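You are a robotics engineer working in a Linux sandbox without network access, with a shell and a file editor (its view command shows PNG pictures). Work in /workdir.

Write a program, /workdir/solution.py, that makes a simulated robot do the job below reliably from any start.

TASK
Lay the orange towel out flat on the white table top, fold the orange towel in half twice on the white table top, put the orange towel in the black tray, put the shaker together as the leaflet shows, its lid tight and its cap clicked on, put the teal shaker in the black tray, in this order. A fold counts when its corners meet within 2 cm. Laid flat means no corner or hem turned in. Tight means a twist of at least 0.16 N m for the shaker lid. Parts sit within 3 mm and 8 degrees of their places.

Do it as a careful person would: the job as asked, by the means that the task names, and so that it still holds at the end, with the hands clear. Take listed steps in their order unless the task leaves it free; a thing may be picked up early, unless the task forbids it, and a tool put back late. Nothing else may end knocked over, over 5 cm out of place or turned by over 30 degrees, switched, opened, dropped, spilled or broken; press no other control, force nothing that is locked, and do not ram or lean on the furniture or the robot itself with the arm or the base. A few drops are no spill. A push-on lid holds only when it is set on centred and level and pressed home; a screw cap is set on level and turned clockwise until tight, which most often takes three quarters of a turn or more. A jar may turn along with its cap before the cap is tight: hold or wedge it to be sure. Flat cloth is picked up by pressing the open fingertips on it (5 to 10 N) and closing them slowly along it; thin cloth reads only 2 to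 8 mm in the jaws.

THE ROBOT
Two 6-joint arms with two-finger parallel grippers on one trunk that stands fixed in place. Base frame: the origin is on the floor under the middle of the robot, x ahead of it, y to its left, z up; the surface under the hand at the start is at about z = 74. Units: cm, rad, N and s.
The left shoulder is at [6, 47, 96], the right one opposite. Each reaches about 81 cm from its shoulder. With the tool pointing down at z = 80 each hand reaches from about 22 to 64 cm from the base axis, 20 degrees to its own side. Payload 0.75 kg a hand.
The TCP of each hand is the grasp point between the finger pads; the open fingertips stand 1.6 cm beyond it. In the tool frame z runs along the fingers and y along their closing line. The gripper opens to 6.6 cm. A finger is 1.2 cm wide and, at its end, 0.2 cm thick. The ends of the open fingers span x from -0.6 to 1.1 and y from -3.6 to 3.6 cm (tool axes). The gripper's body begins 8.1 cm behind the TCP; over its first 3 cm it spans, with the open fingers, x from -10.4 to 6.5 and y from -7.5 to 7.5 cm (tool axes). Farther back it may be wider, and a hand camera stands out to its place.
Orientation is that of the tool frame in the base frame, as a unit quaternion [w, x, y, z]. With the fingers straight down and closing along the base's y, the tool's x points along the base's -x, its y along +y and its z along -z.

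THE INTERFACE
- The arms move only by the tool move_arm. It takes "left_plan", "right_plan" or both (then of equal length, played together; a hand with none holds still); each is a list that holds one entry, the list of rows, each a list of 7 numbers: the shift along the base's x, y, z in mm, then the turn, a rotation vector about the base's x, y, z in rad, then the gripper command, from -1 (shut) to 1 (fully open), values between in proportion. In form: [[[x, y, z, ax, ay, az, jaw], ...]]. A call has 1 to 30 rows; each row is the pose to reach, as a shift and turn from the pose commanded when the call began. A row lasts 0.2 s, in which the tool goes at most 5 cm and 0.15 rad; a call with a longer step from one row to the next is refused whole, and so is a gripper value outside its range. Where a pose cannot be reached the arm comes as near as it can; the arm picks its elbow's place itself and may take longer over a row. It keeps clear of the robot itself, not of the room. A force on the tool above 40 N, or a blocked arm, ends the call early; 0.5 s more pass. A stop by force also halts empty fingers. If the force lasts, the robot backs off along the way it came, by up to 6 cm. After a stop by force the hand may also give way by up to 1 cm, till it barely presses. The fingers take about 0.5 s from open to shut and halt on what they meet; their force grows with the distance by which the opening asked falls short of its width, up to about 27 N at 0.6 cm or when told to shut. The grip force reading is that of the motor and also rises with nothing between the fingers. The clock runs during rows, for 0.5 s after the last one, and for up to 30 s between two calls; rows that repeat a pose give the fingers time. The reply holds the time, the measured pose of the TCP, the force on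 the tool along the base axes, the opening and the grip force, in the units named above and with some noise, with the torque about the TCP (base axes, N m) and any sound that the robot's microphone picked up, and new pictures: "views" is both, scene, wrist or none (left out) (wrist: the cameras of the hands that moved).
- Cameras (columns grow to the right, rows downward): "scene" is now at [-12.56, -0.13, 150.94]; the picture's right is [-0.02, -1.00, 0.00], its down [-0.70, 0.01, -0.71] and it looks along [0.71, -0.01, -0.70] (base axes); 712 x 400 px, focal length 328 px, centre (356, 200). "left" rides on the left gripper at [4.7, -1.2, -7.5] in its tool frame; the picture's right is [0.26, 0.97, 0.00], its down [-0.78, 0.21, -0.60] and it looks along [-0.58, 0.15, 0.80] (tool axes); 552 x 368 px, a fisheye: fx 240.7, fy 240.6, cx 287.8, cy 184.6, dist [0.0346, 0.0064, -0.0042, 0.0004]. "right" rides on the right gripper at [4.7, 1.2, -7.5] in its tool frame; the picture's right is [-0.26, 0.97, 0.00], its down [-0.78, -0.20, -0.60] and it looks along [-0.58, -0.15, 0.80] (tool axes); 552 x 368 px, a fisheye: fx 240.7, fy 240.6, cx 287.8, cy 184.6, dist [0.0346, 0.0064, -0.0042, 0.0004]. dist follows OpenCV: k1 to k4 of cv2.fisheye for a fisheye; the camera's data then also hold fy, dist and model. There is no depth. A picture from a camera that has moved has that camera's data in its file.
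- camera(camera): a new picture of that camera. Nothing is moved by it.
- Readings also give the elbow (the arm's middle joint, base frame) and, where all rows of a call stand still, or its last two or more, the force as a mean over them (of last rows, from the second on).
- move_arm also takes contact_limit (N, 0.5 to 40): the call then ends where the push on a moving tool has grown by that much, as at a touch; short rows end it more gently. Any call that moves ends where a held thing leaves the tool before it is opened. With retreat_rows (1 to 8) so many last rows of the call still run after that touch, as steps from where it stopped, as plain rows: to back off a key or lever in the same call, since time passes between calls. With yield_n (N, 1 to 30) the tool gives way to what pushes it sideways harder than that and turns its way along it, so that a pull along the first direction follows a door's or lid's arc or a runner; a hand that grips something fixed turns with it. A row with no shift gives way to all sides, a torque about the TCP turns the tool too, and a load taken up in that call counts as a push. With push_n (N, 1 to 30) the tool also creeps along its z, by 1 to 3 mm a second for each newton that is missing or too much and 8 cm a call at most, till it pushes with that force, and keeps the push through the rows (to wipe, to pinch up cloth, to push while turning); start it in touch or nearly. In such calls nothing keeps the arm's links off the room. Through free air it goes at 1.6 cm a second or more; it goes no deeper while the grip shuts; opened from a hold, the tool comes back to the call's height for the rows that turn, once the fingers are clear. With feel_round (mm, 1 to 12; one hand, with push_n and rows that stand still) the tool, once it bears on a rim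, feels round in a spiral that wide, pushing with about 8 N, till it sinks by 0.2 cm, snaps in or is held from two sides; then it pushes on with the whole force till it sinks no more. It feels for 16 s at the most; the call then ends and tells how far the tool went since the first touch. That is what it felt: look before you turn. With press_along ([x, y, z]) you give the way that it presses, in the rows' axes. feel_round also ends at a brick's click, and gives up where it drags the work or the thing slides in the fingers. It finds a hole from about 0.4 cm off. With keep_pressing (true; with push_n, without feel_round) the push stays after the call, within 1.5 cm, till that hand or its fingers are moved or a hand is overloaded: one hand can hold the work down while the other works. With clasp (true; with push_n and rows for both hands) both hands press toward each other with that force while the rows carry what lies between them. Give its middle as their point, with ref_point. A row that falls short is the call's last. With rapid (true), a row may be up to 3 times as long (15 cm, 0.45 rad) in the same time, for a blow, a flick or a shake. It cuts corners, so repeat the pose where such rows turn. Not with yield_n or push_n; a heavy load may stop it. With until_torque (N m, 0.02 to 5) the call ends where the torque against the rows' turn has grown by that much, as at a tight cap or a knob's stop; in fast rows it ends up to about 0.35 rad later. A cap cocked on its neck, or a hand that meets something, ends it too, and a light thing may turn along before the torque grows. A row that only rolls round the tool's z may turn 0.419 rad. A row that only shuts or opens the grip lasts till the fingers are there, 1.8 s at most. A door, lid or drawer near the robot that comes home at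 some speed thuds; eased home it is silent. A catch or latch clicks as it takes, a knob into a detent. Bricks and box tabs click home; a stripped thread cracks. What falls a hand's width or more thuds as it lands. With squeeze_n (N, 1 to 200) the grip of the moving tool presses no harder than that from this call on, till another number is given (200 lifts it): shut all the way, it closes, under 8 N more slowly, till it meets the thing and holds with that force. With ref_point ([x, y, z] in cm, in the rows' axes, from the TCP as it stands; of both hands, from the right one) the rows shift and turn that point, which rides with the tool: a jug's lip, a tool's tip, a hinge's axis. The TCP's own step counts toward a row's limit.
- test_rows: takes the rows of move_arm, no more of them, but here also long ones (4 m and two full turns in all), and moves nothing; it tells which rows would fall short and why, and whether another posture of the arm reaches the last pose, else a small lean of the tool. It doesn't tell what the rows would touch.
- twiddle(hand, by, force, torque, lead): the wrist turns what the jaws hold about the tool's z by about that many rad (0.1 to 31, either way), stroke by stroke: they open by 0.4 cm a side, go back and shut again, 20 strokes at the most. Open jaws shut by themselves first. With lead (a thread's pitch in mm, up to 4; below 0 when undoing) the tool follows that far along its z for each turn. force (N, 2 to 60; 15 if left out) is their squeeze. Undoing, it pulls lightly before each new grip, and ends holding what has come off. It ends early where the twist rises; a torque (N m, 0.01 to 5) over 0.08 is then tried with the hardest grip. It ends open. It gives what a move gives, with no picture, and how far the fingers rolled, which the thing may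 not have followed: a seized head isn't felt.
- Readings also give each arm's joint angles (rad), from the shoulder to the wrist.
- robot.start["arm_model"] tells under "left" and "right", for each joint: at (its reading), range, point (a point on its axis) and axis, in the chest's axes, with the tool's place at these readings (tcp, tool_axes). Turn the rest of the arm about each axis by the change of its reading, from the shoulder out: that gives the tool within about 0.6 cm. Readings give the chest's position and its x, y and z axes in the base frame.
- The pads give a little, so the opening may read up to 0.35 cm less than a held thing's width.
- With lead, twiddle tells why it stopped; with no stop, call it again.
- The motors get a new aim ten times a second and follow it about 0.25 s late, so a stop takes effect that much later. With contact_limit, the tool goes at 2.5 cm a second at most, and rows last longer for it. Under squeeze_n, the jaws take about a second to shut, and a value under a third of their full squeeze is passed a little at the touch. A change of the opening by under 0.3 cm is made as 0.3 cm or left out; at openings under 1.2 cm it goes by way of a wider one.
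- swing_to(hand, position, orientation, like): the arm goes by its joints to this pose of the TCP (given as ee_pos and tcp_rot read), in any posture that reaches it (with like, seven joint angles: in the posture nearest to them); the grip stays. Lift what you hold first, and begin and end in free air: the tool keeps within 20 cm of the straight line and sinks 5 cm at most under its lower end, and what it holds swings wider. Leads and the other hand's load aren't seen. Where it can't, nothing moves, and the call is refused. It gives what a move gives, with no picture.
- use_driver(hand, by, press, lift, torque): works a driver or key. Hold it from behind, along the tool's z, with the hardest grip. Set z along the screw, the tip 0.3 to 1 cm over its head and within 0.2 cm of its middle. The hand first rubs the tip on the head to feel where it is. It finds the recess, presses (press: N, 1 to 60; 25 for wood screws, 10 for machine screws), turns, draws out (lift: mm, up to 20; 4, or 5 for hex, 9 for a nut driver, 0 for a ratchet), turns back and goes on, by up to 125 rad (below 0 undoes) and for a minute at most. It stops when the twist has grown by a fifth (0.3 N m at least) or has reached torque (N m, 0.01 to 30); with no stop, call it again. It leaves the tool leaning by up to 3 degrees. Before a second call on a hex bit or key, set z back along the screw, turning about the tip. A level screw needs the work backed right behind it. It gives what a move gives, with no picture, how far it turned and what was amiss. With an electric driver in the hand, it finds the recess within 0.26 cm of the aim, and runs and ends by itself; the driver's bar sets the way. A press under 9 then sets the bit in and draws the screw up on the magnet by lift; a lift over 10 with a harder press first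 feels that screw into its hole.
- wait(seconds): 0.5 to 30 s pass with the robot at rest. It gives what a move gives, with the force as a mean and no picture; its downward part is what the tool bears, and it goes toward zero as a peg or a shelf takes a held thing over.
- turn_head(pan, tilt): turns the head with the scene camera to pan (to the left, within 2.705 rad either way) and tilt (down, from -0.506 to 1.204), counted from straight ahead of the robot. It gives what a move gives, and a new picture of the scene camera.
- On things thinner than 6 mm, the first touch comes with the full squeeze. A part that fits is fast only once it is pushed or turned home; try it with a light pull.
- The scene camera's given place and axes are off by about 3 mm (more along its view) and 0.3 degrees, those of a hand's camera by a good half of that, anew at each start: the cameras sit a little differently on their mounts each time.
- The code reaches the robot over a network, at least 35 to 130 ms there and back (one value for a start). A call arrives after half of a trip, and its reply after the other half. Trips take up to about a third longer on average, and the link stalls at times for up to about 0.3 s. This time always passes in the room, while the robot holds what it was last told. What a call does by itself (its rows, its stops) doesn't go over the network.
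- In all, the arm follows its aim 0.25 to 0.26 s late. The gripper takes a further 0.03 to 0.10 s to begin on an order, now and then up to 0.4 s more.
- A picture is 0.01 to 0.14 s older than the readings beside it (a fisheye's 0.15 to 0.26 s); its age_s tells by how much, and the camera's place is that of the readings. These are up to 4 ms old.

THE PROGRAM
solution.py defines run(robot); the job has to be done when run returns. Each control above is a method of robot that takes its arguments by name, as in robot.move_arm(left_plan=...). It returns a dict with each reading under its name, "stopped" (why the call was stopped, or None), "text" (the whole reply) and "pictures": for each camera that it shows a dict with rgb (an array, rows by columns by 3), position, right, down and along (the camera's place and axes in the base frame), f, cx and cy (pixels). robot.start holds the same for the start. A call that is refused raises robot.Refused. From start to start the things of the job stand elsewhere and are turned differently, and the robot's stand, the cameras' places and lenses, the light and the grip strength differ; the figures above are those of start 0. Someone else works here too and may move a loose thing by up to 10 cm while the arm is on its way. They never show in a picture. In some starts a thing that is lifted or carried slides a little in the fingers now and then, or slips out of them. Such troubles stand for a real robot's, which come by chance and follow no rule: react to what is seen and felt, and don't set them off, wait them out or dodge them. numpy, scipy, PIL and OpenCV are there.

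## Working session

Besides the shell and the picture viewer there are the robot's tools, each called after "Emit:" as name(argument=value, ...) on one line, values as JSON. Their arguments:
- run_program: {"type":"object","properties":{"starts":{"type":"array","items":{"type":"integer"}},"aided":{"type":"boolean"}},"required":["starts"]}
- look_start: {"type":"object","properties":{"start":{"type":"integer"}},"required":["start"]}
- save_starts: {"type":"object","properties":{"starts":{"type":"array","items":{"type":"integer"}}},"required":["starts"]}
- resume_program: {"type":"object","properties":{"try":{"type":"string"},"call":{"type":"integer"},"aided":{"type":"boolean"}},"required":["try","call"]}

Start 0 reads:
time: 0.0
left_ee_pos: [37.43, 18.47, 100.87]
left_tcp_rot: [-0.009, 0.002, 1.0, 0.008]
left_ft_force: [0.2, 0.1, 0.1]
left_moment: [0.0, -0.01, 0.04]
left_opening: 6.61
left_grip_force: 0.2
left_joint angles: [0.737, 0.244, 0.0, 1.421, 0.0, 1.499, 0.733]
left_elbow: [15.7, 38.22, 123.7]
right_ee_pos: [31.4, -16.31, 105.1]
right_tcp_rot: [-0.005, -0.003, 1.0, -0.007]
right_ft_force: [0.0, -0.3, -0.1]
right_moment: [0.0, -0.02, 0.02]
right_opening: 6.61
right_grip_force: 0.0
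right_joint angles: [0.88, 0.145, 0.0, 1.419, 0.0, 1.597, 0.874]
right_elbow: [12.51, -39.11, 124.8]
chest position: [0.01, 0.01, 96.01]
chest axes: [[1.0, 0.0, 0.0], [0.0, 1.0, 0.0], [0.0, 0.0, 1.0]]
head pan, tilt: [-0.016, 0.782]
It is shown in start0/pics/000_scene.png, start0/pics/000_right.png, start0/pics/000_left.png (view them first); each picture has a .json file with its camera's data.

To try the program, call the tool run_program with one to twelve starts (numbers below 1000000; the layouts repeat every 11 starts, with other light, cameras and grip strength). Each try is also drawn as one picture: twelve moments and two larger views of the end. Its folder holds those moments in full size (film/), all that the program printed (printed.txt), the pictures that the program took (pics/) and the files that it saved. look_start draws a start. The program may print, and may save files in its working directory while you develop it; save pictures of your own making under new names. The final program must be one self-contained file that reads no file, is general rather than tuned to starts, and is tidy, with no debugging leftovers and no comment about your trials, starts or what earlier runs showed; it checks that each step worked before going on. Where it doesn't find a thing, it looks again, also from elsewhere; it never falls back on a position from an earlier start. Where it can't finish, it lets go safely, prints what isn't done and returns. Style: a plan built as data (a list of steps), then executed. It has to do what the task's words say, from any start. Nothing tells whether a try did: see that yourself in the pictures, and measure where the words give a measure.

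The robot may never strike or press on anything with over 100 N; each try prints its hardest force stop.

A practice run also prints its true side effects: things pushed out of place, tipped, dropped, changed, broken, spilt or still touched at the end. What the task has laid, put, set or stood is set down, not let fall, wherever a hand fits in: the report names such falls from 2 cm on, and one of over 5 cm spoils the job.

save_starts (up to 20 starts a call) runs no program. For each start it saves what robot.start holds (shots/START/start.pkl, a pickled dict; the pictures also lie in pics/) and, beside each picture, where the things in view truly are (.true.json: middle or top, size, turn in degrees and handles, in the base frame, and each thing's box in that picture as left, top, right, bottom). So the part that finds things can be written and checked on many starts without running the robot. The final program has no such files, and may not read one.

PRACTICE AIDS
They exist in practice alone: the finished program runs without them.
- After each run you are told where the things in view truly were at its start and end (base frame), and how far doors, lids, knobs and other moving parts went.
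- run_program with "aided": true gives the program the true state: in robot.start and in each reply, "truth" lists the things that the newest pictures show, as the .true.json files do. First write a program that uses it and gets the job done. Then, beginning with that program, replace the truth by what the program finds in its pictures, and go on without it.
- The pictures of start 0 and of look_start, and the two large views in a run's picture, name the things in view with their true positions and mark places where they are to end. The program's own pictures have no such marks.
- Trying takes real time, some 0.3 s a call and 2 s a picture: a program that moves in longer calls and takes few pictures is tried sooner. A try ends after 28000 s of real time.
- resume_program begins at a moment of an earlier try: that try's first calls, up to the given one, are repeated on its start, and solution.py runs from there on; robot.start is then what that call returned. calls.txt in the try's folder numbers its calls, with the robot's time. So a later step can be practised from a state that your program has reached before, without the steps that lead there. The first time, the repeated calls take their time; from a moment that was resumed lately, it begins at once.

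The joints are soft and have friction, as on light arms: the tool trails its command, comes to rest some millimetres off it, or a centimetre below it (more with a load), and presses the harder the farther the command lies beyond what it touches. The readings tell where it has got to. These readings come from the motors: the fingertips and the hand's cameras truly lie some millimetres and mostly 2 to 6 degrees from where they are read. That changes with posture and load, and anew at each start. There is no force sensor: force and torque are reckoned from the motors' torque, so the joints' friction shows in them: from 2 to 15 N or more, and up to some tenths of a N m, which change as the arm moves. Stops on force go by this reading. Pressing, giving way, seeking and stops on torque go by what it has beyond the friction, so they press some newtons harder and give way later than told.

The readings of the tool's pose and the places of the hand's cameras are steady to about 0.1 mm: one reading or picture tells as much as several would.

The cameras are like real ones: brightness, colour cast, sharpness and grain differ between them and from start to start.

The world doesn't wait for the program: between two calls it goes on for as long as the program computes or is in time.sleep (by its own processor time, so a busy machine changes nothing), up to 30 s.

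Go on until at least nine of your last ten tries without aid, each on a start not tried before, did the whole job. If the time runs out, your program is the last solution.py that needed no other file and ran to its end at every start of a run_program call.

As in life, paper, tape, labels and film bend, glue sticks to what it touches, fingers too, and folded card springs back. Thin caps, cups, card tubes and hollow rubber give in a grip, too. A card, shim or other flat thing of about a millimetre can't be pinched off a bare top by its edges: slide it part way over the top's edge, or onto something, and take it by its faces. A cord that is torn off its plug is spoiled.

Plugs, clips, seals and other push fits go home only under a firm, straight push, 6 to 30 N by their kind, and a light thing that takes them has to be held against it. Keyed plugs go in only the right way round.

```bash
cd /workdir; ls -laR . | head -50; nproc; free -g; python3 -c "import cv2, numpy, scipy; print(cv2.__version__, numpy.__version__, scipy.__version__)"; cat start0/pics/*.json
```

```text
.:
total 16
drwxr-xr-x  4 agent agent 4096 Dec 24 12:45 .
drwxr-xr-x 22 root  root  4096 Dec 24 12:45 ..
drwxr-xr-x  2 agent agent 4096 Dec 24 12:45 pics
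drwxr-xr-x  3 agent agent 4096 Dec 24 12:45 start0

./pics:
total 8
drwxr-xr-x 2 agent agent 4096 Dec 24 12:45 .
drwxr-xr-x 4 agent agent 4096 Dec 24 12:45 ..

./start0:
total 12
drwxr-xr-x 3 agent agent 4096 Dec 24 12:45 .
drwxr-xr-x 4 agent agent 4096 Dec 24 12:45 ..
drwxr-xr-x 2 agent agent 4096 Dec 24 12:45 pics

./start0/pics:
total 904
drwxr-xr-x 2 agent agent   4096 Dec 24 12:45 .
drwxr-xr-x 3 agent agent   4096 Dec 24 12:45 ..
-rw-r--r-- 1 agent agent    269 Jan  1  1970 000_left.json
-rw-r--r-- 1 agent agent 266849 Jan  1  1970 000_left.png
-rw-r--r-- 1 agent agent    273 Jan  1  1970 000_right.json
-rw-r--r-- 1 agent agent 263991 Jan  1  1970 000_right.png
-rw-r--r-- 1 agent agent    197 Jan  1  1970 000_scene.json
-rw-r--r-- 1 agent agent 366955 Jan  1  1970 000_scene.png
2
               total        used        free      shared  buff/cache   available
Mem:               3           0           3           0           0           3
Swap:              0           0           0
4.12.0 2.3.5 1.16.1
{"position": [32.7, 17.11, 108.52], "right": [-0.2524, 0.9675, 0.0185], "down": [0.786, 0.1938, 0.587], "along": [0.5644, 0.1627, -0.8094], "f": 240.7, "cx": 287.8, "cy": 184.6, "fy": 240.6, "dist": [0.0346, 0.0064, -0.0042, 0.0004], "model": "fisheye", "age_s": 0.238}{"position": [26.75, -14.89, 112.62], "right": [0.2505, 0.968, -0.0176], "down": [0.7832, -0.192, 0.5914], "along": [0.5691, -0.1619, -0.8062], "f": 240.7, "cx": 287.8, "cy": 184.6, "fy": 240.6, "dist": [0.0346, 0.0064, -0.0042, 0.0004], "model": "fisheye", "age_s": 0.238}{"position": [-12.56, -0.13, 150.94], "right": [-0.016, -0.9999, 0.0], "down": [-0.7043, 0.0113, -0.7098], "along": [0.7097, -0.0113, -0.7044], "f": 328.0, "cx": 356.0, "cy": 200.0, "age_s": 0.051}
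```

View /workdir/start0/pics/000_scene.png

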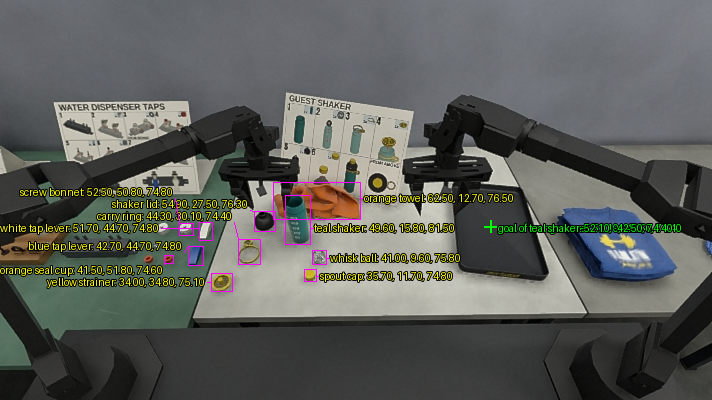

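View /workdir/start0/pics/000_right.png

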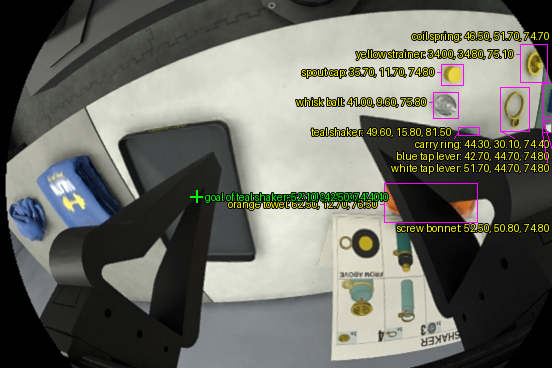

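View /workdir/start0/pics/000_left.png

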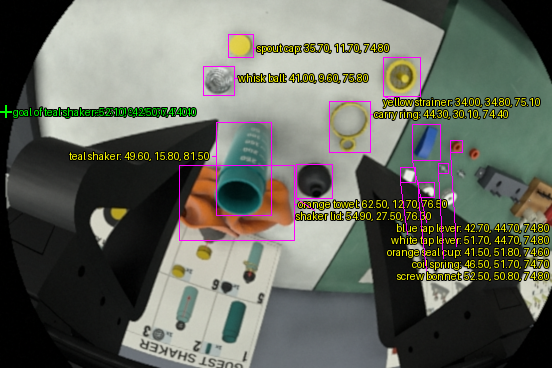

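Emit:
save_starts(starts=[0,1,2,3,4,5,6,7,8,9,10,11,12,13,14,15,16,17,18,19])

```text
shots/0: start.pkl, pics/000_scene.true.json, pics/000_right.true.json, pics/000_left.true.json
shots/1: start.pkl, pics/000_scene.true.json, pics/000_right.true.json, pics/000_left.true.json
shots/2: start.pkl, pics/000_scene.true.json, pics/000_right.true.json, pics/000_left.true.json
shots/3: start.pkl, pics/000_scene.true.json, pics/000_right.true.json, pics/000_left.true.json
shots/4: start.pkl, pics/000_scene.true.json, pics/000_right.true.json, pics/000_left.true.json
shots/5: start.pkl, pics/000_scene.true.json, pics/000_right.true.json, pics/000_left.true.json
shots/6: start.pkl, pics/000_scene.true.json, pics/000_right.true.json, pics/000_left.true.json
shots/7: start.pkl, pics/000_scene.true.json, pics/000_right.true.json, pics/000_left.true.json
shots/8: start.pkl, pics/000_scene.true.json, pics/000_right.true.json, pics/000_left.true.json
shots/9: start.pkl, pics/000_scene.true.json, pics/000_right.true.json, pics/000_left.true.json
shots/10: start.pkl, pics/000_scene.true.json, pics/000_right.true.json, pics/000_left.true.json
shots/11: start.pkl, pics/000_scene.true.json, pics/000_right.true.json, pics/000_left.true.json
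shots/12: start.pkl, pics/000_scene.true.json, pics/000_right.true.json, pics/000_left.true.json
shots/13: start.pkl, pics/000_scene.true.json, pics/000_right.true.json, pics/000_left.true.json
shots/14: start.pkl, pics/000_scene.true.json, pics/000_right.true.json, pics/000_left.true.json
shots/15: start.pkl, pics/000_scene.true.json, pics/000_right.true.json, pics/000_left.true.json
shots/16: start.pkl, pics/000_scene.true.json, pics/000_right.true.json, pics/000_left.true.json
shots/17: start.pkl, pics/000_scene.true.json, pics/000_right.true.json, pics/000_left.true.json
shots/18: start.pkl, pics/000_scene.true.json, pics/000_right.true.json, pics/000_left.true.json
shots/19: start.pkl, pics/000_scene.true.json, pics/000_right.true.json, pics/000_left.true.json
```

Emit:
look_start(start=1)

```text
time: 0.0
left_ee_pos: [32.39, 14.26, 104.37]
left_tcp_rot: [-0.007, 0.001, 1.0, 0.009]
left_ft_force: [-0.5, -0.2, 0.7]
left_moment: [-0.01, 0.02, 0.01]
left_opening: 6.59
left_grip_force: 0.1
left_joint angles: [0.892, 0.225, 0.0, 1.332, 0.0, 1.606, 0.89]
left_elbow: [13.78, 37.31, 123.87]
right_ee_pos: [31.28, -16.46, 105.59]
right_tcp_rot: [-0.007, -0.002, 1.0, -0.008]
right_ft_force: [0.6, -0.1, -0.2]
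right_moment: [-0.01, 0.01, 0.04]
right_opening: 6.59
right_grip_force: 0.0
right_joint angles: [0.88, 0.14, 0.0, 1.407, 0.0, 1.616, 0.874]
right_elbow: [12.41, -39.21, 124.89]
chest position: [-0.01, -0.01, 96.01]
chest axes: [[1.0, 0.0, 0.0], [0.0, 1.0, 0.0], [0.0, 0.0, 1.0]]
head pan, tilt: [-0.101, 0.967]
pictures: runs/002_start1/pics/000_scene.png, runs/002_start1/pics/000_right.png, runs/002_start1/pics/000_left.png
```

```bash
cd /workdir; ls -R shots/0 runs; python3 -c "
import pickle
d=pickle.load(open('shots/0/start.pkl','rb'))
for k,v in d.items():
    if k=='pictures':
        for c,p in v.items(): print(c,{a:(b if a!='rgb' else b.shape) for a,b in p.items()})
    else: print(k,':',v)
"; cat shots/0/pics/000_scene.true.json
```

```text
runs:
002_start1

runs/002_start1:
pics

runs/002_start1/pics:
000_left.json
000_left.png
000_right.json
000_right.png
000_scene.json
000_scene.png

shots/0:
pics
start.pkl

shots/0/pics:
000_left.json
000_left.png
000_left.true.json
000_right.json
000_right.png
000_right.true.json
000_scene.json
000_scene.png
000_scene.true.json
stopped : None
text : time: 0.0
left_ee_pos: [37.43, 18.47, 100.87]
left_tcp_rot: [-0.009, 0.002, 1.0, 0.008]
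left_ft_force: [0.2, 0.1, 0.1]
left_moment: [0.0, -0.01, 0.04]
left_opening: 6.61
left_grip_force: 0.2
left_joint angles: [0.737, 0.244, 0.0, 1.421, 0.0, 1.499, 0.733]
left_elbow: [15.7, 38.22, 123.7]
right_ee_pos: [31.4, -16.31, 105.1]
right_tcp_rot: [-0.005, -0.003, 1.0, -0.007]
right_ft_force: [0.0, -0.3, -0.1]
right_moment: [0.0, -0.02, 0.02]
right_opening: 6.61
right_grip_force: 0.0
right_joint angles: [0.88, 0.145, 0.0, 1.419, 0.0, 1.597, 0.874]
right_elbow: [12.51, -39.11, 124.8]
chest position: [0.01, 0.01, 96.01]
chest axes: [[1.0, 0.0, 0.0], [0.0, 1.0, 0.0], [0.0, 0.0, 1.0]]
head pan, tilt: [-0.016, 0.782]
time : 0.0
left_ee_pos : [37.43, 18.47, 100.87]
left_tcp_rot : [-0.009, 0.002, 1.0, 0.008]
left_ft_force : [0.2, 0.1, 0.1]
left_moment : [0.0, -0.01, 0.04]
left_opening : 6.61
left_grip_force : 0.2
left_joint angles : [0.737, 0.244, 0.0, 1.421, 0.0, 1.499, 0.733]
left_elbow : [15.7, 38.22, 123.7]
right_ee_pos : [31.4, -16.31, 105.1]
right_tcp_rot : [-0.005, -0.003, 1.0, -0.007]
right_ft_force : [0.0, -0.3, -0.1]
right_moment : [0.0, -0.02, 0.02]
right_opening : 6.61
right_grip_force : 0.0
right_joint angles : [0.88, 0.145, 0.0, 1.419, 0.0, 1.597, 0.874]
right_elbow : [12.51, -39.11, 124.8]
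chest position : [0.01, 0.01, 96.01]
chest axes : [[1.0, 0.0, 0.0], [0.0, 1.0, 0.0], [0.0, 0.0, 1.0]]
head pan, tilt : [-0.016, 0.782]
scene {'position': array([-1.2560e+01, -1.3000e-01,  1.5094e+02]), 'right': array([-0.016 , -0.9999,  0.    ]), 'down': array([-0.7043,  0.0113, -0.7098]), 'along': array([ 0.7097, -0.0113, -0.7044]), 'f': 328.0, 'cx': 356.0, 'cy': 200.0, 'age_s': 0.051, 'rgb': (400, 712, 3)}
right {'position': array([ 26.75, -14.89, 112.62]), 'right': array([ 0.2505,  0.968 , -0.0176]), 'down': array([ 0.7832, -0.192 ,  0.5914]), 'along': array([ 0.5691, -0.1619, -0.8062]), 'f': 240.7, 'cx': 287.8, 'cy': 184.6, 'fy': 240.6, 'dist': array([ 0.0346,  0.0064, -0.0042,  0.0004]), 'model': 'fisheye', 'age_s': 0.238, 'rgb': (368, 552, 3)}
left {'position': array([ 32.7 ,  17.11, 108.52]), 'right': array([-0.2524,  0.9675,  0.0185]), 'down': array([0.786 , 0.1938, 0.587 ]), 'along': array([ 0.5644,  0.1627, -0.8094]), 'f': 240.7, 'cx': 287.8, 'cy': 184.6, 'fy': 240.6, 'dist': array([ 0.0346,  0.0064, -0.0042,  0.0004]), 'model': 'fisheye', 'age_s': 0.238, 'rgb': (368, 552, 3)}
arm_model : {'left': {'at': [0.73705, 0.24487, 0.0, 1.42035, 0.00035, 1.49976, 0.73304], 'range': [[-3.05433, 3.05433], [-1.81514, 1.22173], [0.0, 0.0], [0.03491, 3.10669], [-3.05433, 3.05433], [-1.8326, 2.19911], [-3.05433, 3.05433]], 'point': [[6.0, 47.0, -4.8], [6.0, 47.0, 0.0], [6.0, 47.0, 0.0], [15.66, 38.23, 27.66], [30.4, 24.85, 25.78], [37.78, 18.15, 24.84], [37.59, 18.32, 14.37]], 'axis': [[0.0, 0.0, -1.0], [0.6721, 0.7404, 0.0], [0.0, 0.0, 0.0], [0.6721, 0.7404, 0.0], [-0.7371, 0.6692, 0.0942], [0.6721, 0.7404, -0.0003], [0.0175, -0.0154, 0.9997]], 'slides': [False, False, False, False, False, False, False], 'tcp': [37.43, 18.46, 4.87], 'tool_axes': [[-0.9999, 0.0031, 0.0167], [0.0034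, 0.9999, 0.0154], [-0.0167, 0.0154, -0.9997]]}, 'right': {'at': [0.88, 0.14434, 0.0, 1.41878, -0.00035, 1.59767, 0.87354], 'range': [[-3.05433, 3.05433], [-1.81514, 1.22173], [0.0, 0.0], [0.03491, 3.10669], [-3.05433, 3.05433], [-1.8326, 2.19911], [-3.05433, 3.05433]], 'point': [[6.0, -47.0, -4.81], [6.0, -47.0, 0.0], [6.0, -47.0, 0.0], [12.5, -39.13, 28.83], [25.25, -23.71, 28.98], [31.62, -16.01, 29.06], [31.49, -16.16, 18.59]], 'axis': [[0.0, 0.0, 1.0], [-0.7708, 0.6371, 0.0], [0.0, 0.0, 0.0], [-0.7708, 0.6371, 0.0], [0.6371, 0.7708, 0.0077], [-0.7708, 0.6371, -0.0003], [-0.012, -0.0149, -0.9998]], 'slides': [False, False, False, False, False, False, False], 'tcp': [31.39, -16.3, 9.09], 'tool_axes': [[-0.9999, -0.0056, 0.0113], [-0.0058, 0.9999, -0.0148], [-0.0112, -0.0149, -0.9998]]}}
{"time_s": 0.0, "things": [{"name": "orange towel", "centre": [62.5, 12.7, 76.5], "corners": [[56.5, -2.1, 74.3], [61.9, -1.9, 74.8], [68.7, 22.5, 74.3], [58.1, 23.6, 75.3]], "top_z": 82.8, "own_corners": [[65.9, 21.6, 74.3], [59.9, 7.1, 74.3], [56.5, -2.1, 74.3], [67.2, 23.5, 74.3]], "lies_open": 0.24, "box": [273, 182, 360, 219]}, {"name": "white table top", "top": [59.5, -9.0, 74.0], "size": [95.2, 68.0], "yaw": -90.0}, {"name": "black tray", "top": [52.1, -42.5, 74.4], "size": [22.4, 34.4], "yaw": -99.0}, {"name": "teal shaker", "centre": [49.6, 15.8, 81.5], "size": [5.7, 5.7, 15.0], "yaw": -106.0, "tilt": 0, "foot_top_z": [74.0, 89.0], "box": [285, 195, 310, 244]}, {"name": "whisk ball", "centre": [41.0, 9.6, 75.8], "size": [3.8, 3.8, 3.6], "yaw": -88.0, "tilt": 0, "foot_top_z": [74.0, 77.6], "box": [312, 250, 326, 264]}, {"name": "yellow strainer", "centre": [34.0, 34.8, 75.1], "size": [5.1, 5.1, 2.2], "yaw": -79.0, "tilt": 0, "foot_top_z": [74.0, 76.2], "box": [211, 273, 232, 291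]}, {"name": "carry ring", "centre": [44.3, 30.1, 74.4], "size": [8.3, 5.9, 0.8], "yaw": 16.0, "tilt": 0, "foot_top_z": [74.0, 74.8], "box": [238, 239, 260, 264]}, {"name": "shaker lid", "centre": [54.9, 27.5, 76.3], "size": [6.0, 6.0, 4.7], "yaw": 87.0, "tilt": 0, "foot_top_z": [74.0, 78.7], "box": [254, 211, 275, 231]}, {"name": "spout cap", "centre": [35.7, 11.7, 74.8], "size": [2.9, 2.9, 1.6], "yaw": 89.0, "tilt": 0, "foot_top_z": [74.0, 75.6], "box": [304, 269, 316, 281]}, {"name": "blue tap lever", "centre": [42.7, 44.7, 74.8], "size": [2.2, 5.7, 1.6], "yaw": -90.0, "tilt": 0, "foot_top_z": [74.0, 75.7], "box": [188, 246, 203, 265]}, {"name": "white tap lever", "centre": [51.7, 44.7, 74.8], "size": [2.2, 5.7, 1.6], "yaw": -90.0, "tilt": 0, "foot_top_z": [74.0, 75.7], "box": [199, 222, 212, 240]}, {"name": "orange seal cup", "centre": [41.5, 51.8, 74.6], "size": [1.9, 1.9, 1.2], "yaw": -90.0, "tilt": 0, "foot_top_z": [74.0, 75.2], "box": [164, 255, 173, 263]}, {"name": "coil spring", "centre": [46.5, 51.7, 74.7], "size": [1.4, 1.4, 1.4], "yaw": -90.0, "tilt": 0, "foot_top_z": [74.0, 75.4]}, {"name": "screw bonnet", "centre": [52.5, 50.8, 74.8], "size": [3.4, 3.4, 1.7], "yaw": 90.0, "tilt": 0, "foot_top_z": [74.0, 75.7], "box": [179, 223, 193, 235]}]}
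```

View /workdir/runs/002_start1/pics/000_scene.png

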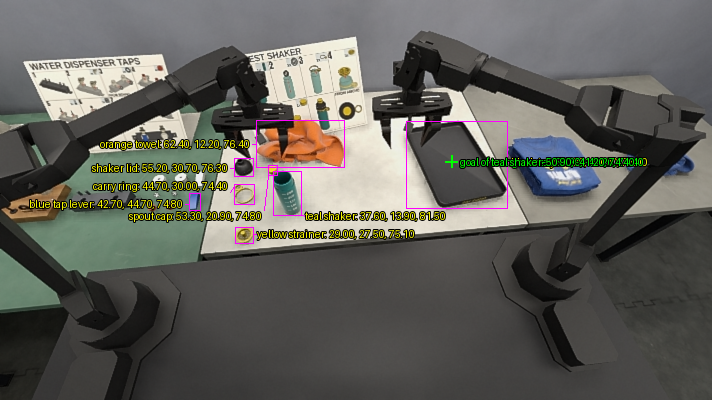

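```bash
cd /workdir; mkdir -p tmp; cat > tmp/tab.py <<'E'
import json,pickle,numpy as np,cv2
ims=[]
for s in range(20):
    th={}
    for c in ['scene','left','right']:
        for t in json.load(open(f'shots/{s}/pics/000_{c}.true.json'))['things']: th[t['name']]=t
    d=pickle.load(open(f'shots/{s}/start.pkl','rb'))
    print('---',s,d['head pan, tilt'],d['pictures']['scene']['position'],d['pictures']['scene']['f'],d['left_ee_pos'],d['right_ee_pos'])
    for n,t in th.items():
        if any(k in n for k in ['tap','seal','spring','bonnet']): continue
        if s<12 or n in('white table top','orange towel'): print('  ',n,{k:v for k,v in t.items() if k not in('name','box','foot_top_z','tilt','corners')})
    ims.append(d['pictures']['scene']['rgb'][:,:,::-1])
for k in range(2):
    cv2.imwrite(f'tmp/all{k}.png',np.vstack([np.hstack(ims[k*6+2*i:k*6+2*i+2]) for i in range(3)]))
E
python3 tmp/tab.py
```

```text
--- 0 [-0.016, 0.782] [-1.2560e+01 -1.3000e-01  1.5094e+02] 328.0 [37.43, 18.47, 100.87] [31.4, -16.31, 105.1]
   orange towel {'centre': [62.5, 12.7, 76.5], 'top_z': 82.8, 'own_corners': [[65.9, 21.6, 74.3], [59.9, 7.1, 74.3], [56.5, -2.1, 74.3], [67.2, 23.5, 74.3]], 'lies_open': 0.24}
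   white table top {'top': [59.5, -9.0, 74.0], 'size': [95.2, 68.0], 'yaw': -90.0}
   black tray {'top': [52.1, -42.5, 74.4], 'size': [22.4, 34.4], 'yaw': -99.0}
   teal shaker {'centre': [49.6, 15.8, 81.5], 'size': [5.7, 5.7, 15.0], 'yaw': -106.0}
   whisk ball {'centre': [41.0, 9.6, 75.8], 'size': [3.8, 3.8, 3.6], 'yaw': -88.0}
   yellow strainer {'centre': [34.0, 34.8, 75.1], 'size': [5.1, 5.1, 2.2], 'yaw': -79.0}
   carry ring {'centre': [44.3, 30.1, 74.4], 'size': [8.3, 5.9, 0.8], 'yaw': 16.0}
   shaker lid {'centre': [54.9, 27.5, 76.3], 'size': [6.0, 6.0, 4.7], 'yaw': 87.0}
   spout cap {'centre': [35.7, 11.7, 74.8], 'size': [2.9, 2.9, 1.6], 'yaw': 89.0}
--- 1 [-0.101, 0.967] [-13.57  -0.73 149.51] 288.4 [32.39, 14.26, 104.37] [31.28, -16.46, 105.59]
   orange towel {'centre': [62.4, 12.2, 76.4], 'top_z': 81.3, 'own_corners': [[65.6, 22.9, 74.3], [59.7, 7.6, 74.3], [52.9, -2.4, 74.3], [67.5, 23.6, 78.5]], 'lies_open': 0.29}
   white table top {'top': [59.5, -9.0, 74.0], 'size': [95.2, 68.0], 'yaw': -90.0}
   black tray {'centre': [50.9, -41.2, 75.4], 'size': [23.0, 35.0, 2.8], 'yaw': -83.0}
   teal shaker {'centre': [37.6, 13.9, 81.5], 'size': [5.7, 5.7, 15.0], 'yaw': -70.0}
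   whisk ball {'centre': [44.9, 15.8, 75.8], 'size': [3.8, 3.8, 3.6], 'yaw': -97.0}
   yellow strainer {'centre': [29.0, 27.5, 75.1], 'size': [5.1, 5.1, 2.2], 'yaw': -95.0}
   carry ring {'centre': [44.7, 30.0, 74.4], 'size': [8.3, 5.9, 0.8], 'yaw': 34.0}
   shaker lid {'centre': [55.2, 30.7, 76.3], 'size': [6.0, 6.0, 4.7], 'yaw': 71.0}
   spout cap {'centre': [53.3, 20.9, 74.8], 'size': [2.9, 2.9, 1.6], 'yaw': 96.0}
--- 2 [-0.035, 0.77] [-12.5   -0.29 151.04] 316.4 [33.74, 10.6, 100.86] [31.46, -16.18, 108.67]
   orange towel {'centre': [62.3, 12.7, 76.6], 'top_z': 81.7, 'own_corners': [[65.9, 21.6, 74.3], [59.9, 7.1, 74.3], [56.5, -2.1, 74.3], [67.8, 22.6, 75.3]], 'lies_open': 0.23}
   white table top {'top': [59.5, -9.0, 74.0], 'size': [95.2, 68.0], 'yaw': -90.0}
   black tray {'top': [56.2, -45.7, 74.4], 'size': [22.4, 34.4], 'yaw': -88.0}
   teal shaker {'centre': [47.0, 10.4, 81.5], 'size': [5.7, 5.7, 15.0], 'yaw': -54.0}
   whisk ball {'centre': [38.8, 8.2, 75.8], 'size': [3.8, 3.8, 3.6], 'yaw': -98.0}
   yellow strainer {'centre': [35.0, 29.1, 75.1], 'size': [5.1, 5.1, 2.2], 'yaw': -82.0}
   carry ring {'centre': [47.4, 30.8, 74.4], 'size': [8.3, 5.9, 0.8], 'yaw': 14.0}
   shaker lid {'centre': [60.6, 28.3, 76.3], 'size': [6.0, 6.0, 4.7], 'yaw': 106.0}
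   spout cap {'centre': [44.4, 18.6, 74.8], 'size': [2.9, 2.9, 1.6], 'yaw': 104.0}
--- 3 [0.021, 0.742] [-12.38   0.17 151.26] 301.8 [33.45, 70.6, 99.85] [30.96, -17.16, 105.24]
   orange towel {'centre': [62.2, 12.5, 76.7], 'top_z': 82.6, 'own_corners': [[65.8, 21.8, 74.3], [59.8, 7.1, 74.3], [56.1, -2.1, 74.3], [67.3, 22.3, 74.4]], 'lies_open': 0.22}
   white table top {'top': [59.5, -9.0, 74.0], 'size': [95.2, 68.0], 'yaw': -90.0}
   black tray {'top': [50.7, -39.1, 74.4], 'size': [22.4, 34.4], 'yaw': -77.0}
   teal shaker {'centre': [51.6, 17.8, 81.5], 'size': [5.7, 5.7, 15.0], 'yaw': -91.0}
   whisk ball {'centre': [35.8, 14.2, 75.8], 'size': [3.8, 3.8, 3.6], 'yaw': -89.0}
   yellow strainer {'centre': [30.7, 30.5, 75.1], 'size': [5.1, 5.1, 2.2], 'yaw': -76.0}
   carry ring {'centre': [43.5, 31.6, 74.4], 'size': [8.3, 5.9, 0.8], 'yaw': 0.0}
   shaker lid {'centre': [60.8, 25.7, 76.3], 'size': [6.0, 6.0, 4.7], 'yaw': 56.0}
   spout cap {'centre': [48.4, 24.9, 74.8], 'size': [2.9, 2.9, 1.6], 'yaw': 82.0}
   valve stem {'centre': [43.0, 96.7, 78.1], 'size': [1.9, 1.9, 4.5], 'yaw': -90.0}
--- 4 [-0.161, 1.007] [-13.87  -1.11 149.22] 281.7 [33.52, 70.51, 100.09] [26.16, -12.38, 107.74]
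   orange towel {'centre': [62.3, 12.7, 76.5], 'top_z': 82.1, 'own_corners': [[65.9, 21.6, 74.3], [59.9, 7.1, 74.3], [56.4, -2.1, 74.3], [67.5, 23.1, 74.3]], 'lies_open': 0.23}
   white table top {'top': [59.5, -9.0, 74.0], 'size': [95.2, 68.0], 'yaw': -90.0}
   black tray {'top': [50.0, -40.0, 74.4], 'size': [22.4, 34.4], 'yaw': -104.0}
   teal shaker {'centre': [51.1, 17.7, 81.5], 'size': [5.7, 5.7, 15.0], 'yaw': -92.0}
   whisk ball {'centre': [33.6, 19.8, 75.8], 'size': [3.8, 3.8, 3.6], 'yaw': -63.0}
   yellow strainer {'centre': [31.3, 27.2, 75.1], 'size': [5.1, 5.1, 2.2], 'yaw': -84.0}
   carry ring {'centre': [44.0, 32.9, 74.4], 'size': [8.3, 5.9, 0.8], 'yaw': 14.0}
   shaker lid {'centre': [56.1, 28.0, 76.3], 'size': [6.0, 6.0, 4.7], 'yaw': 105.0}
   spout cap {'centre': [41.4, 14.7, 74.8], 'size': [2.9, 2.9, 1.6], 'yaw': 89.0}
   valve stem {'centre': [43.0, 96.7, 78.1], 'size': [1.9, 1.9, 4.5], 'yaw': -90.0}
--- 5 [0.052, 1.012] [-13.82   0.36 149.18] 300.1 [27.9, 7.94, 107.85] [36.76, -19.72, 100.97]
   orange towel {'centre': [62.4, 12.7, 76.5], 'top_z': 82.3, 'own_corners': [[65.9, 21.6, 74.3], [59.9, 7.1, 74.3], [56.5, -2.1, 74.3], [67.2, 23.3, 74.3]], 'lies_open': 0.24}
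   white table top {'top': [59.5, -9.0, 74.0], 'size': [95.2, 68.0], 'yaw': -90.0}
   black tray {'centre': [53.4, -43.9, 75.4], 'size': [23.0, 35.0, 2.8], 'yaw': -83.0}
   teal shaker {'centre': [46.9, 9.5, 81.5], 'size': [5.7, 5.7, 15.0], 'yaw': -69.0}
   whisk ball {'centre': [31.6, 16.2, 75.8], 'size': [3.8, 3.8, 3.6], 'yaw': -83.0}
   yellow strainer {'centre': [30.2, 26.7, 75.1], 'size': [5.1, 5.1, 2.2], 'yaw': -68.0}
   carry ring {'centre': [50.7, 18.9, 74.4], 'size': [8.3, 5.9, 0.8], 'yaw': -14.0}
   shaker lid {'centre': [55.1, 28.3, 76.3], 'size': [6.0, 6.0, 4.7], 'yaw': 77.0}
   spout cap {'centre': [41.3, 24.6, 74.8], 'size': [2.9, 2.9, 1.6], 'yaw': 93.0}
--- 6 [-0.098, 0.745] [-12.44  -0.81 151.23] 296.7 [33.38, 70.69, 102.15] [31.15, -16.81, 105.62]
   orange towel {'centre': [62.5, 12.7, 76.5], 'top_z': 82.8, 'own_corners': [[65.9, 21.6, 74.3], [59.9, 7.1, 74.3], [56.5, -2.1, 74.3], [67.2, 23.5, 74.3]], 'lies_open': 0.24}
   white table top {'top': [59.5, -9.0, 74.0], 'size': [95.2, 68.0], 'yaw': -90.0}
   black tray {'top': [59.6, -39.9, 74.4], 'size': [22.4, 34.4], 'yaw': -86.0}
   teal shaker {'centre': [50.9, 14.9, 81.5], 'size': [5.7, 5.7, 15.0], 'yaw': -68.0}
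   whisk ball {'centre': [34.8, 9.5, 75.8], 'size': [3.8, 3.8, 3.6], 'yaw': -126.0}
   yellow strainer {'centre': [40.7, 34.2, 75.1], 'size': [5.1, 5.1, 2.2], 'yaw': -69.0}
   carry ring {'centre': [51.5, 25.1, 74.4], 'size': [8.3, 5.9, 0.8], 'yaw': -1.0}
   shaker lid {'centre': [63.5, 32.0, 76.3], 'size': [6.0, 6.0, 4.7], 'yaw': 53.0}
   spout cap {'centre': [42.3, 23.1, 74.8], 'size': [2.9, 2.9, 1.6], 'yaw': 67.0}
   valve stem {'centre': [43.0, 96.7, 78.1], 'size': [1.9, 1.9, 4.5], 'yaw': -90.0}
--- 7 [0.037, 0.744] [-12.39   0.31 151.24] 300.9 [34.04, 9.34, 100.78] [30.46, -17.99, 108.71]
   orange towel {'centre': [62.5, 12.7, 76.5], 'top_z': 82.8, 'own_corners': [[65.9, 21.6, 74.3], [59.9, 7.1, 74.3], [56.5, -2.1, 74.3], [67.2, 23.5, 74.3]], 'lies_open': 0.24}
   white table top {'top': [59.5, -9.0, 74.0], 'size': [95.2, 68.0], 'yaw': -90.0}
   black tray {'top': [46.1, -43.7, 74.4], 'size': [22.4, 34.4], 'yaw': -97.0}
   teal shaker {'centre': [37.5, 13.1, 81.5], 'size': [5.7, 5.7, 15.0], 'yaw': -81.0}
   whisk ball {'centre': [29.5, 18.0, 75.8], 'size': [3.8, 3.8, 3.6], 'yaw': -103.0}
   yellow strainer {'centre': [36.9, 27.5, 75.1], 'size': [5.1, 5.1, 2.2], 'yaw': -66.0}
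   carry ring {'centre': [50.6, 32.4, 74.4], 'size': [8.3, 5.9, 0.8], 'yaw': -37.0}
   shaker lid {'centre': [65.0, 31.1, 76.3], 'size': [6.0, 6.0, 4.7], 'yaw': 123.0}
   spout cap {'centre': [53.6, 18.7, 74.8], 'size': [2.9, 2.9, 1.6], 'yaw': 100.0}
--- 8 [0.019, 0.737] [-12.36   0.17 151.3 ] 245.3 [41.7, 76.53, 100.07] [30.95, -17.1, 107.02]
   orange towel {'centre': [62.3, 12.7, 76.5], 'top_z': 82.1, 'own_corners': [[65.9, 21.6, 74.3], [59.9, 7.1, 74.3], [56.4, -2.1, 74.3], [67.7, 22.7, 74.3]], 'lies_open': 0.23}
   white table top {'top': [59.5, -9.0, 74.0], 'size': [95.2, 68.0], 'yaw': -90.0}
   black tray {'top': [46.0, -38.6, 74.4], 'size': [22.4, 34.4], 'yaw': -83.0}
   teal shaker {'centre': [50.2, 12.2, 81.5], 'size': [5.7, 5.7, 15.0], 'yaw': -94.0}
   whisk ball {'centre': [33.1, 11.9, 75.8], 'size': [3.8, 3.8, 3.6], 'yaw': -61.0}
   yellow strainer {'centre': [34.8, 28.4, 75.1], 'size': [5.1, 5.1, 2.2], 'yaw': -75.0}
   carry ring {'centre': [45.8, 30.5, 74.4], 'size': [8.3, 5.9, 0.8], 'yaw': -28.0}
   shaker lid {'centre': [57.3, 29.5, 76.3], 'size': [6.0, 6.0, 4.7], 'yaw': 76.0}
   spout cap {'centre': [46.1, 18.9, 74.8], 'size': [2.9, 2.9, 1.6], 'yaw': 68.0}
   valve stem {'centre': [43.0, 101.2, 78.1], 'size': [1.9, 1.9, 4.5], 'yaw': -90.0}
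--- 9 [-0.122, 0.841] [-12.9   -0.96 150.46] 269.9 [33.79, 10.51, 103.49] [32.66, -13.43, 100.86]
   orange towel {'centre': [62.2, 12.7, 76.7], 'top_z': 82.6, 'own_corners': [[65.9, 21.6, 74.3], [59.9, 7.1, 74.3], [56.4, -2.1, 74.3], [68.5, 22.0, 78.6]], 'lies_open': 0.22}
   white table top {'top': [59.5, -9.0, 74.0], 'size': [95.2, 68.0], 'yaw': -90.0}
   black tray {'centre': [47.0, -41.1, 75.4], 'size': [23.0, 35.0, 2.8], 'yaw': -92.0}
   teal shaker {'centre': [50.3, 18.1, 81.5], 'size': [5.7, 5.7, 15.0], 'yaw': -95.0}
   whisk ball {'centre': [38.1, 11.6, 75.8], 'size': [3.8, 3.8, 3.6], 'yaw': -92.0}
   yellow strainer {'centre': [30.5, 17.2, 75.1], 'size': [5.1, 5.1, 2.2], 'yaw': -126.0}
   carry ring {'centre': [45.1, 33.6, 74.4], 'size': [8.3, 5.9, 0.8], 'yaw': 1.0}
   shaker lid {'centre': [59.2, 30.8, 76.3], 'size': [6.0, 6.0, 4.7], 'yaw': 54.0}
   spout cap {'centre': [39.6, 22.5, 74.8], 'size': [2.9, 2.9, 1.6], 'yaw': 93.0}
--- 10 [-0.096, 0.913] [-13.25  -0.72 149.9 ] 281.7 [33.32, 11.83, 100.89] [32.03, -14.87, 100.93]
   orange towel {'centre': [62.5, 12.7, 76.5], 'top_z': 82.8, 'own_corners': [[65.9, 21.6, 74.3], [59.9, 7.1, 74.3], [56.5, -2.1, 74.3], [67.2, 23.5, 74.3]], 'lies_open': 0.24}
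   white table top {'top': [59.5, -9.0, 74.0], 'size': [95.2, 68.0], 'yaw': -90.0}
   black tray {'centre': [49.9, -41.2, 75.4], 'size': [23.0, 35.0, 2.8], 'yaw': -97.0}
   teal shaker {'centre': [44.3, 12.9, 81.5], 'size': [5.7, 5.7, 15.0], 'yaw': -69.0}
   whisk ball {'centre': [36.9, 22.1, 75.8], 'size': [3.8, 3.8, 3.6], 'yaw': -103.0}
   yellow strainer {'centre': [44.3, 30.7, 75.1], 'size': [5.1, 5.1, 2.2], 'yaw': -95.0}
   carry ring {'centre': [53.5, 25.0, 74.4], 'size': [8.3, 5.9, 0.8], 'yaw': -10.0}
   shaker lid {'centre': [65.9, 32.3, 76.3], 'size': [6.0, 6.0, 4.7], 'yaw': 58.0}
   spout cap {'centre': [32.7, 11.9, 74.8], 'size': [2.9, 2.9, 1.6], 'yaw': 91.0}
--- 11 [-0.059, 0.733] [-12.36  -0.5  151.33] 274.2 [26.81, 10.95, 108.4] [31.16, -16.78, 106.06]
   orange towel {'centre': [62.5, 12.7, 76.5], 'top_z': 82.8, 'own_corners': [[65.9, 21.6, 74.3], [59.9, 7.1, 74.3], [56.5, -2.1, 74.3], [67.2, 23.5, 74.3]], 'lies_open': 0.24}
   white table top {'top': [59.5, -9.0, 74.0], 'size': [95.2, 68.0], 'yaw': -90.0}
   black tray {'top': [52.1, -42.5, 74.4], 'size': [22.4, 34.4], 'yaw': -99.0}
   teal shaker {'centre': [49.6, 15.8, 81.5], 'size': [5.7, 5.7, 15.0], 'yaw': -106.0}
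   whisk ball {'centre': [41.0, 9.6, 75.8], 'size': [3.8, 3.8, 3.6], 'yaw': -88.0}
   yellow strainer {'centre': [34.0, 34.8, 75.1], 'size': [5.1, 5.1, 2.2], 'yaw': -79.0}
   carry ring {'centre': [44.3, 30.1, 74.4], 'size': [8.3, 5.9, 0.8], 'yaw': 16.0}
   shaker lid {'centre': [54.9, 27.5, 76.3], 'size': [6.0, 6.0, 4.7], 'yaw': 87.0}
   spout cap {'centre': [35.7, 11.7, 74.8], 'size': [2.9, 2.9, 1.6], 'yaw': 89.0}
--- 12 [-0.323, 1.019] [-14.21  -2.17 149.15] 275.8 [33.64, 10.83, 100.84] [36.4, -20.48, 105.05]
   orange towel {'centre': [62.4, 12.2, 76.4], 'top_z': 81.3, 'own_corners': [[65.6, 22.9, 74.3], [59.7, 7.6, 74.3], [52.9, -2.4, 74.3], [67.5, 23.6, 78.5]], 'lies_open': 0.29}
   white table top {'top': [59.5, -9.0, 74.0], 'size': [95.2, 68.0], 'yaw': -90.0}
--- 13 [-0.094, 0.962] [-13.53  -0.68 149.55] 279.4 [27.4, 9.48, 105.69] [29.56, -19.56, 112.54]
   orange towel {'centre': [62.3, 12.7, 76.6], 'top_z': 81.7, 'own_corners': [[65.9, 21.6, 74.3], [59.8, 7.2, 74.3], [56.5, -2.1, 74.3], [67.8, 22.6, 75.3]], 'lies_open': 0.23}
   white table top {'top': [59.5, -9.0, 74.0], 'size': [95.2, 68.0], 'yaw': -90.0}
--- 14 [-0.035, 0.764] [-12.48  -0.28 151.08] 266.7 [31.89, 15.46, 106.32] [30.67, -17.68, 111.46]
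   orange towel {'centre': [62.2, 12.5, 76.7], 'top_z': 82.6, 'own_corners': [[65.8, 21.8, 74.3], [59.8, 7.1, 74.3], [56.1, -2.1, 74.3], [67.3, 22.3, 74.4]], 'lies_open': 0.22}
   white table top {'top': [59.5, -9.0, 74.0], 'size': [95.2, 68.0], 'yaw': -90.0}
--- 15 [-0.323, 0.925] [-13.67  -2.36 149.82] 278.4 [33.51, 70.5, 100.11] [33.0, -12.53, 100.91]
   orange towel {'centre': [62.3, 12.7, 76.5], 'top_z': 82.1, 'own_corners': [[65.9, 21.6, 74.3], [59.9, 7.1, 74.3], [56.4, -2.1, 74.3], [67.5, 23.1, 74.3]], 'lies_open': 0.23}
   white table top {'top': [59.5, -9.0, 74.0], 'size': [95.2, 68.0], 'yaw': -90.0}
--- 16 [-0.265, 1.007] [-14.01  -1.82 149.23] 287.7 [27.29, 9.84, 106.45] [32.28, -14.36, 100.97]
   orange towel {'centre': [62.4, 12.7, 76.5], 'top_z': 82.3, 'own_corners': [[65.9, 21.6, 74.3], [59.9, 7.2, 74.3], [56.5, -2.1, 74.3], [67.2, 23.3, 74.3]], 'lies_open': 0.24}
   white table top {'top': [59.5, -9.0, 74.0], 'size': [95.2, 68.0], 'yaw': -90.0}
--- 17 [-0.07, 0.806] [-12.68  -0.57 150.74] 282.5 [33.39, 70.69, 102.08] [36.76, -19.78, 100.99]
   orange towel {'centre': [62.5, 12.7, 76.5], 'top_z': 82.8, 'own_corners': [[65.9, 21.6, 74.3], [59.9, 7.1, 74.3], [56.5, -2.1, 74.3], [67.2, 23.5, 74.3]], 'lies_open': 0.24}
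   white table top {'top': [59.5, -9.0, 74.0], 'size': [95.2, 68.0], 'yaw': -90.0}
--- 18 [-0.017, 0.82] [-1.2740e+01 -1.4000e-01  1.5062e+02] 256.1 [33.47, 11.3, 103.49] [35.01, -22.74, 107.5]
   orange towel {'centre': [62.5, 12.7, 76.5], 'top_z': 82.8, 'own_corners': [[65.9, 21.6, 74.3], [59.9, 7.1, 74.3], [56.5, -2.1, 74.3], [67.2, 23.5, 74.3]], 'lies_open': 0.24}
   white table top {'top': [59.5, -9.0, 74.0], 'size': [95.2, 68.0], 'yaw': -90.0}
--- 19 [-0.407, 0.995] [-14.27  -2.76 149.31] 243.3 [33.55, 11.18, 103.21] [30.61, -17.7, 108.22]
   orange towel {'centre': [62.3, 12.7, 76.5], 'top_z': 82.1, 'own_corners': [[65.9, 21.6, 74.3], [59.9, 7.1, 74.3], [56.4, -2.1, 74.3], [67.7, 22.7, 74.3]], 'lies_open': 0.23}
   white table top {'top': [59.5, -9.0, 74.0], 'size': [95.2, 68.0], 'yaw': -90.0}
```

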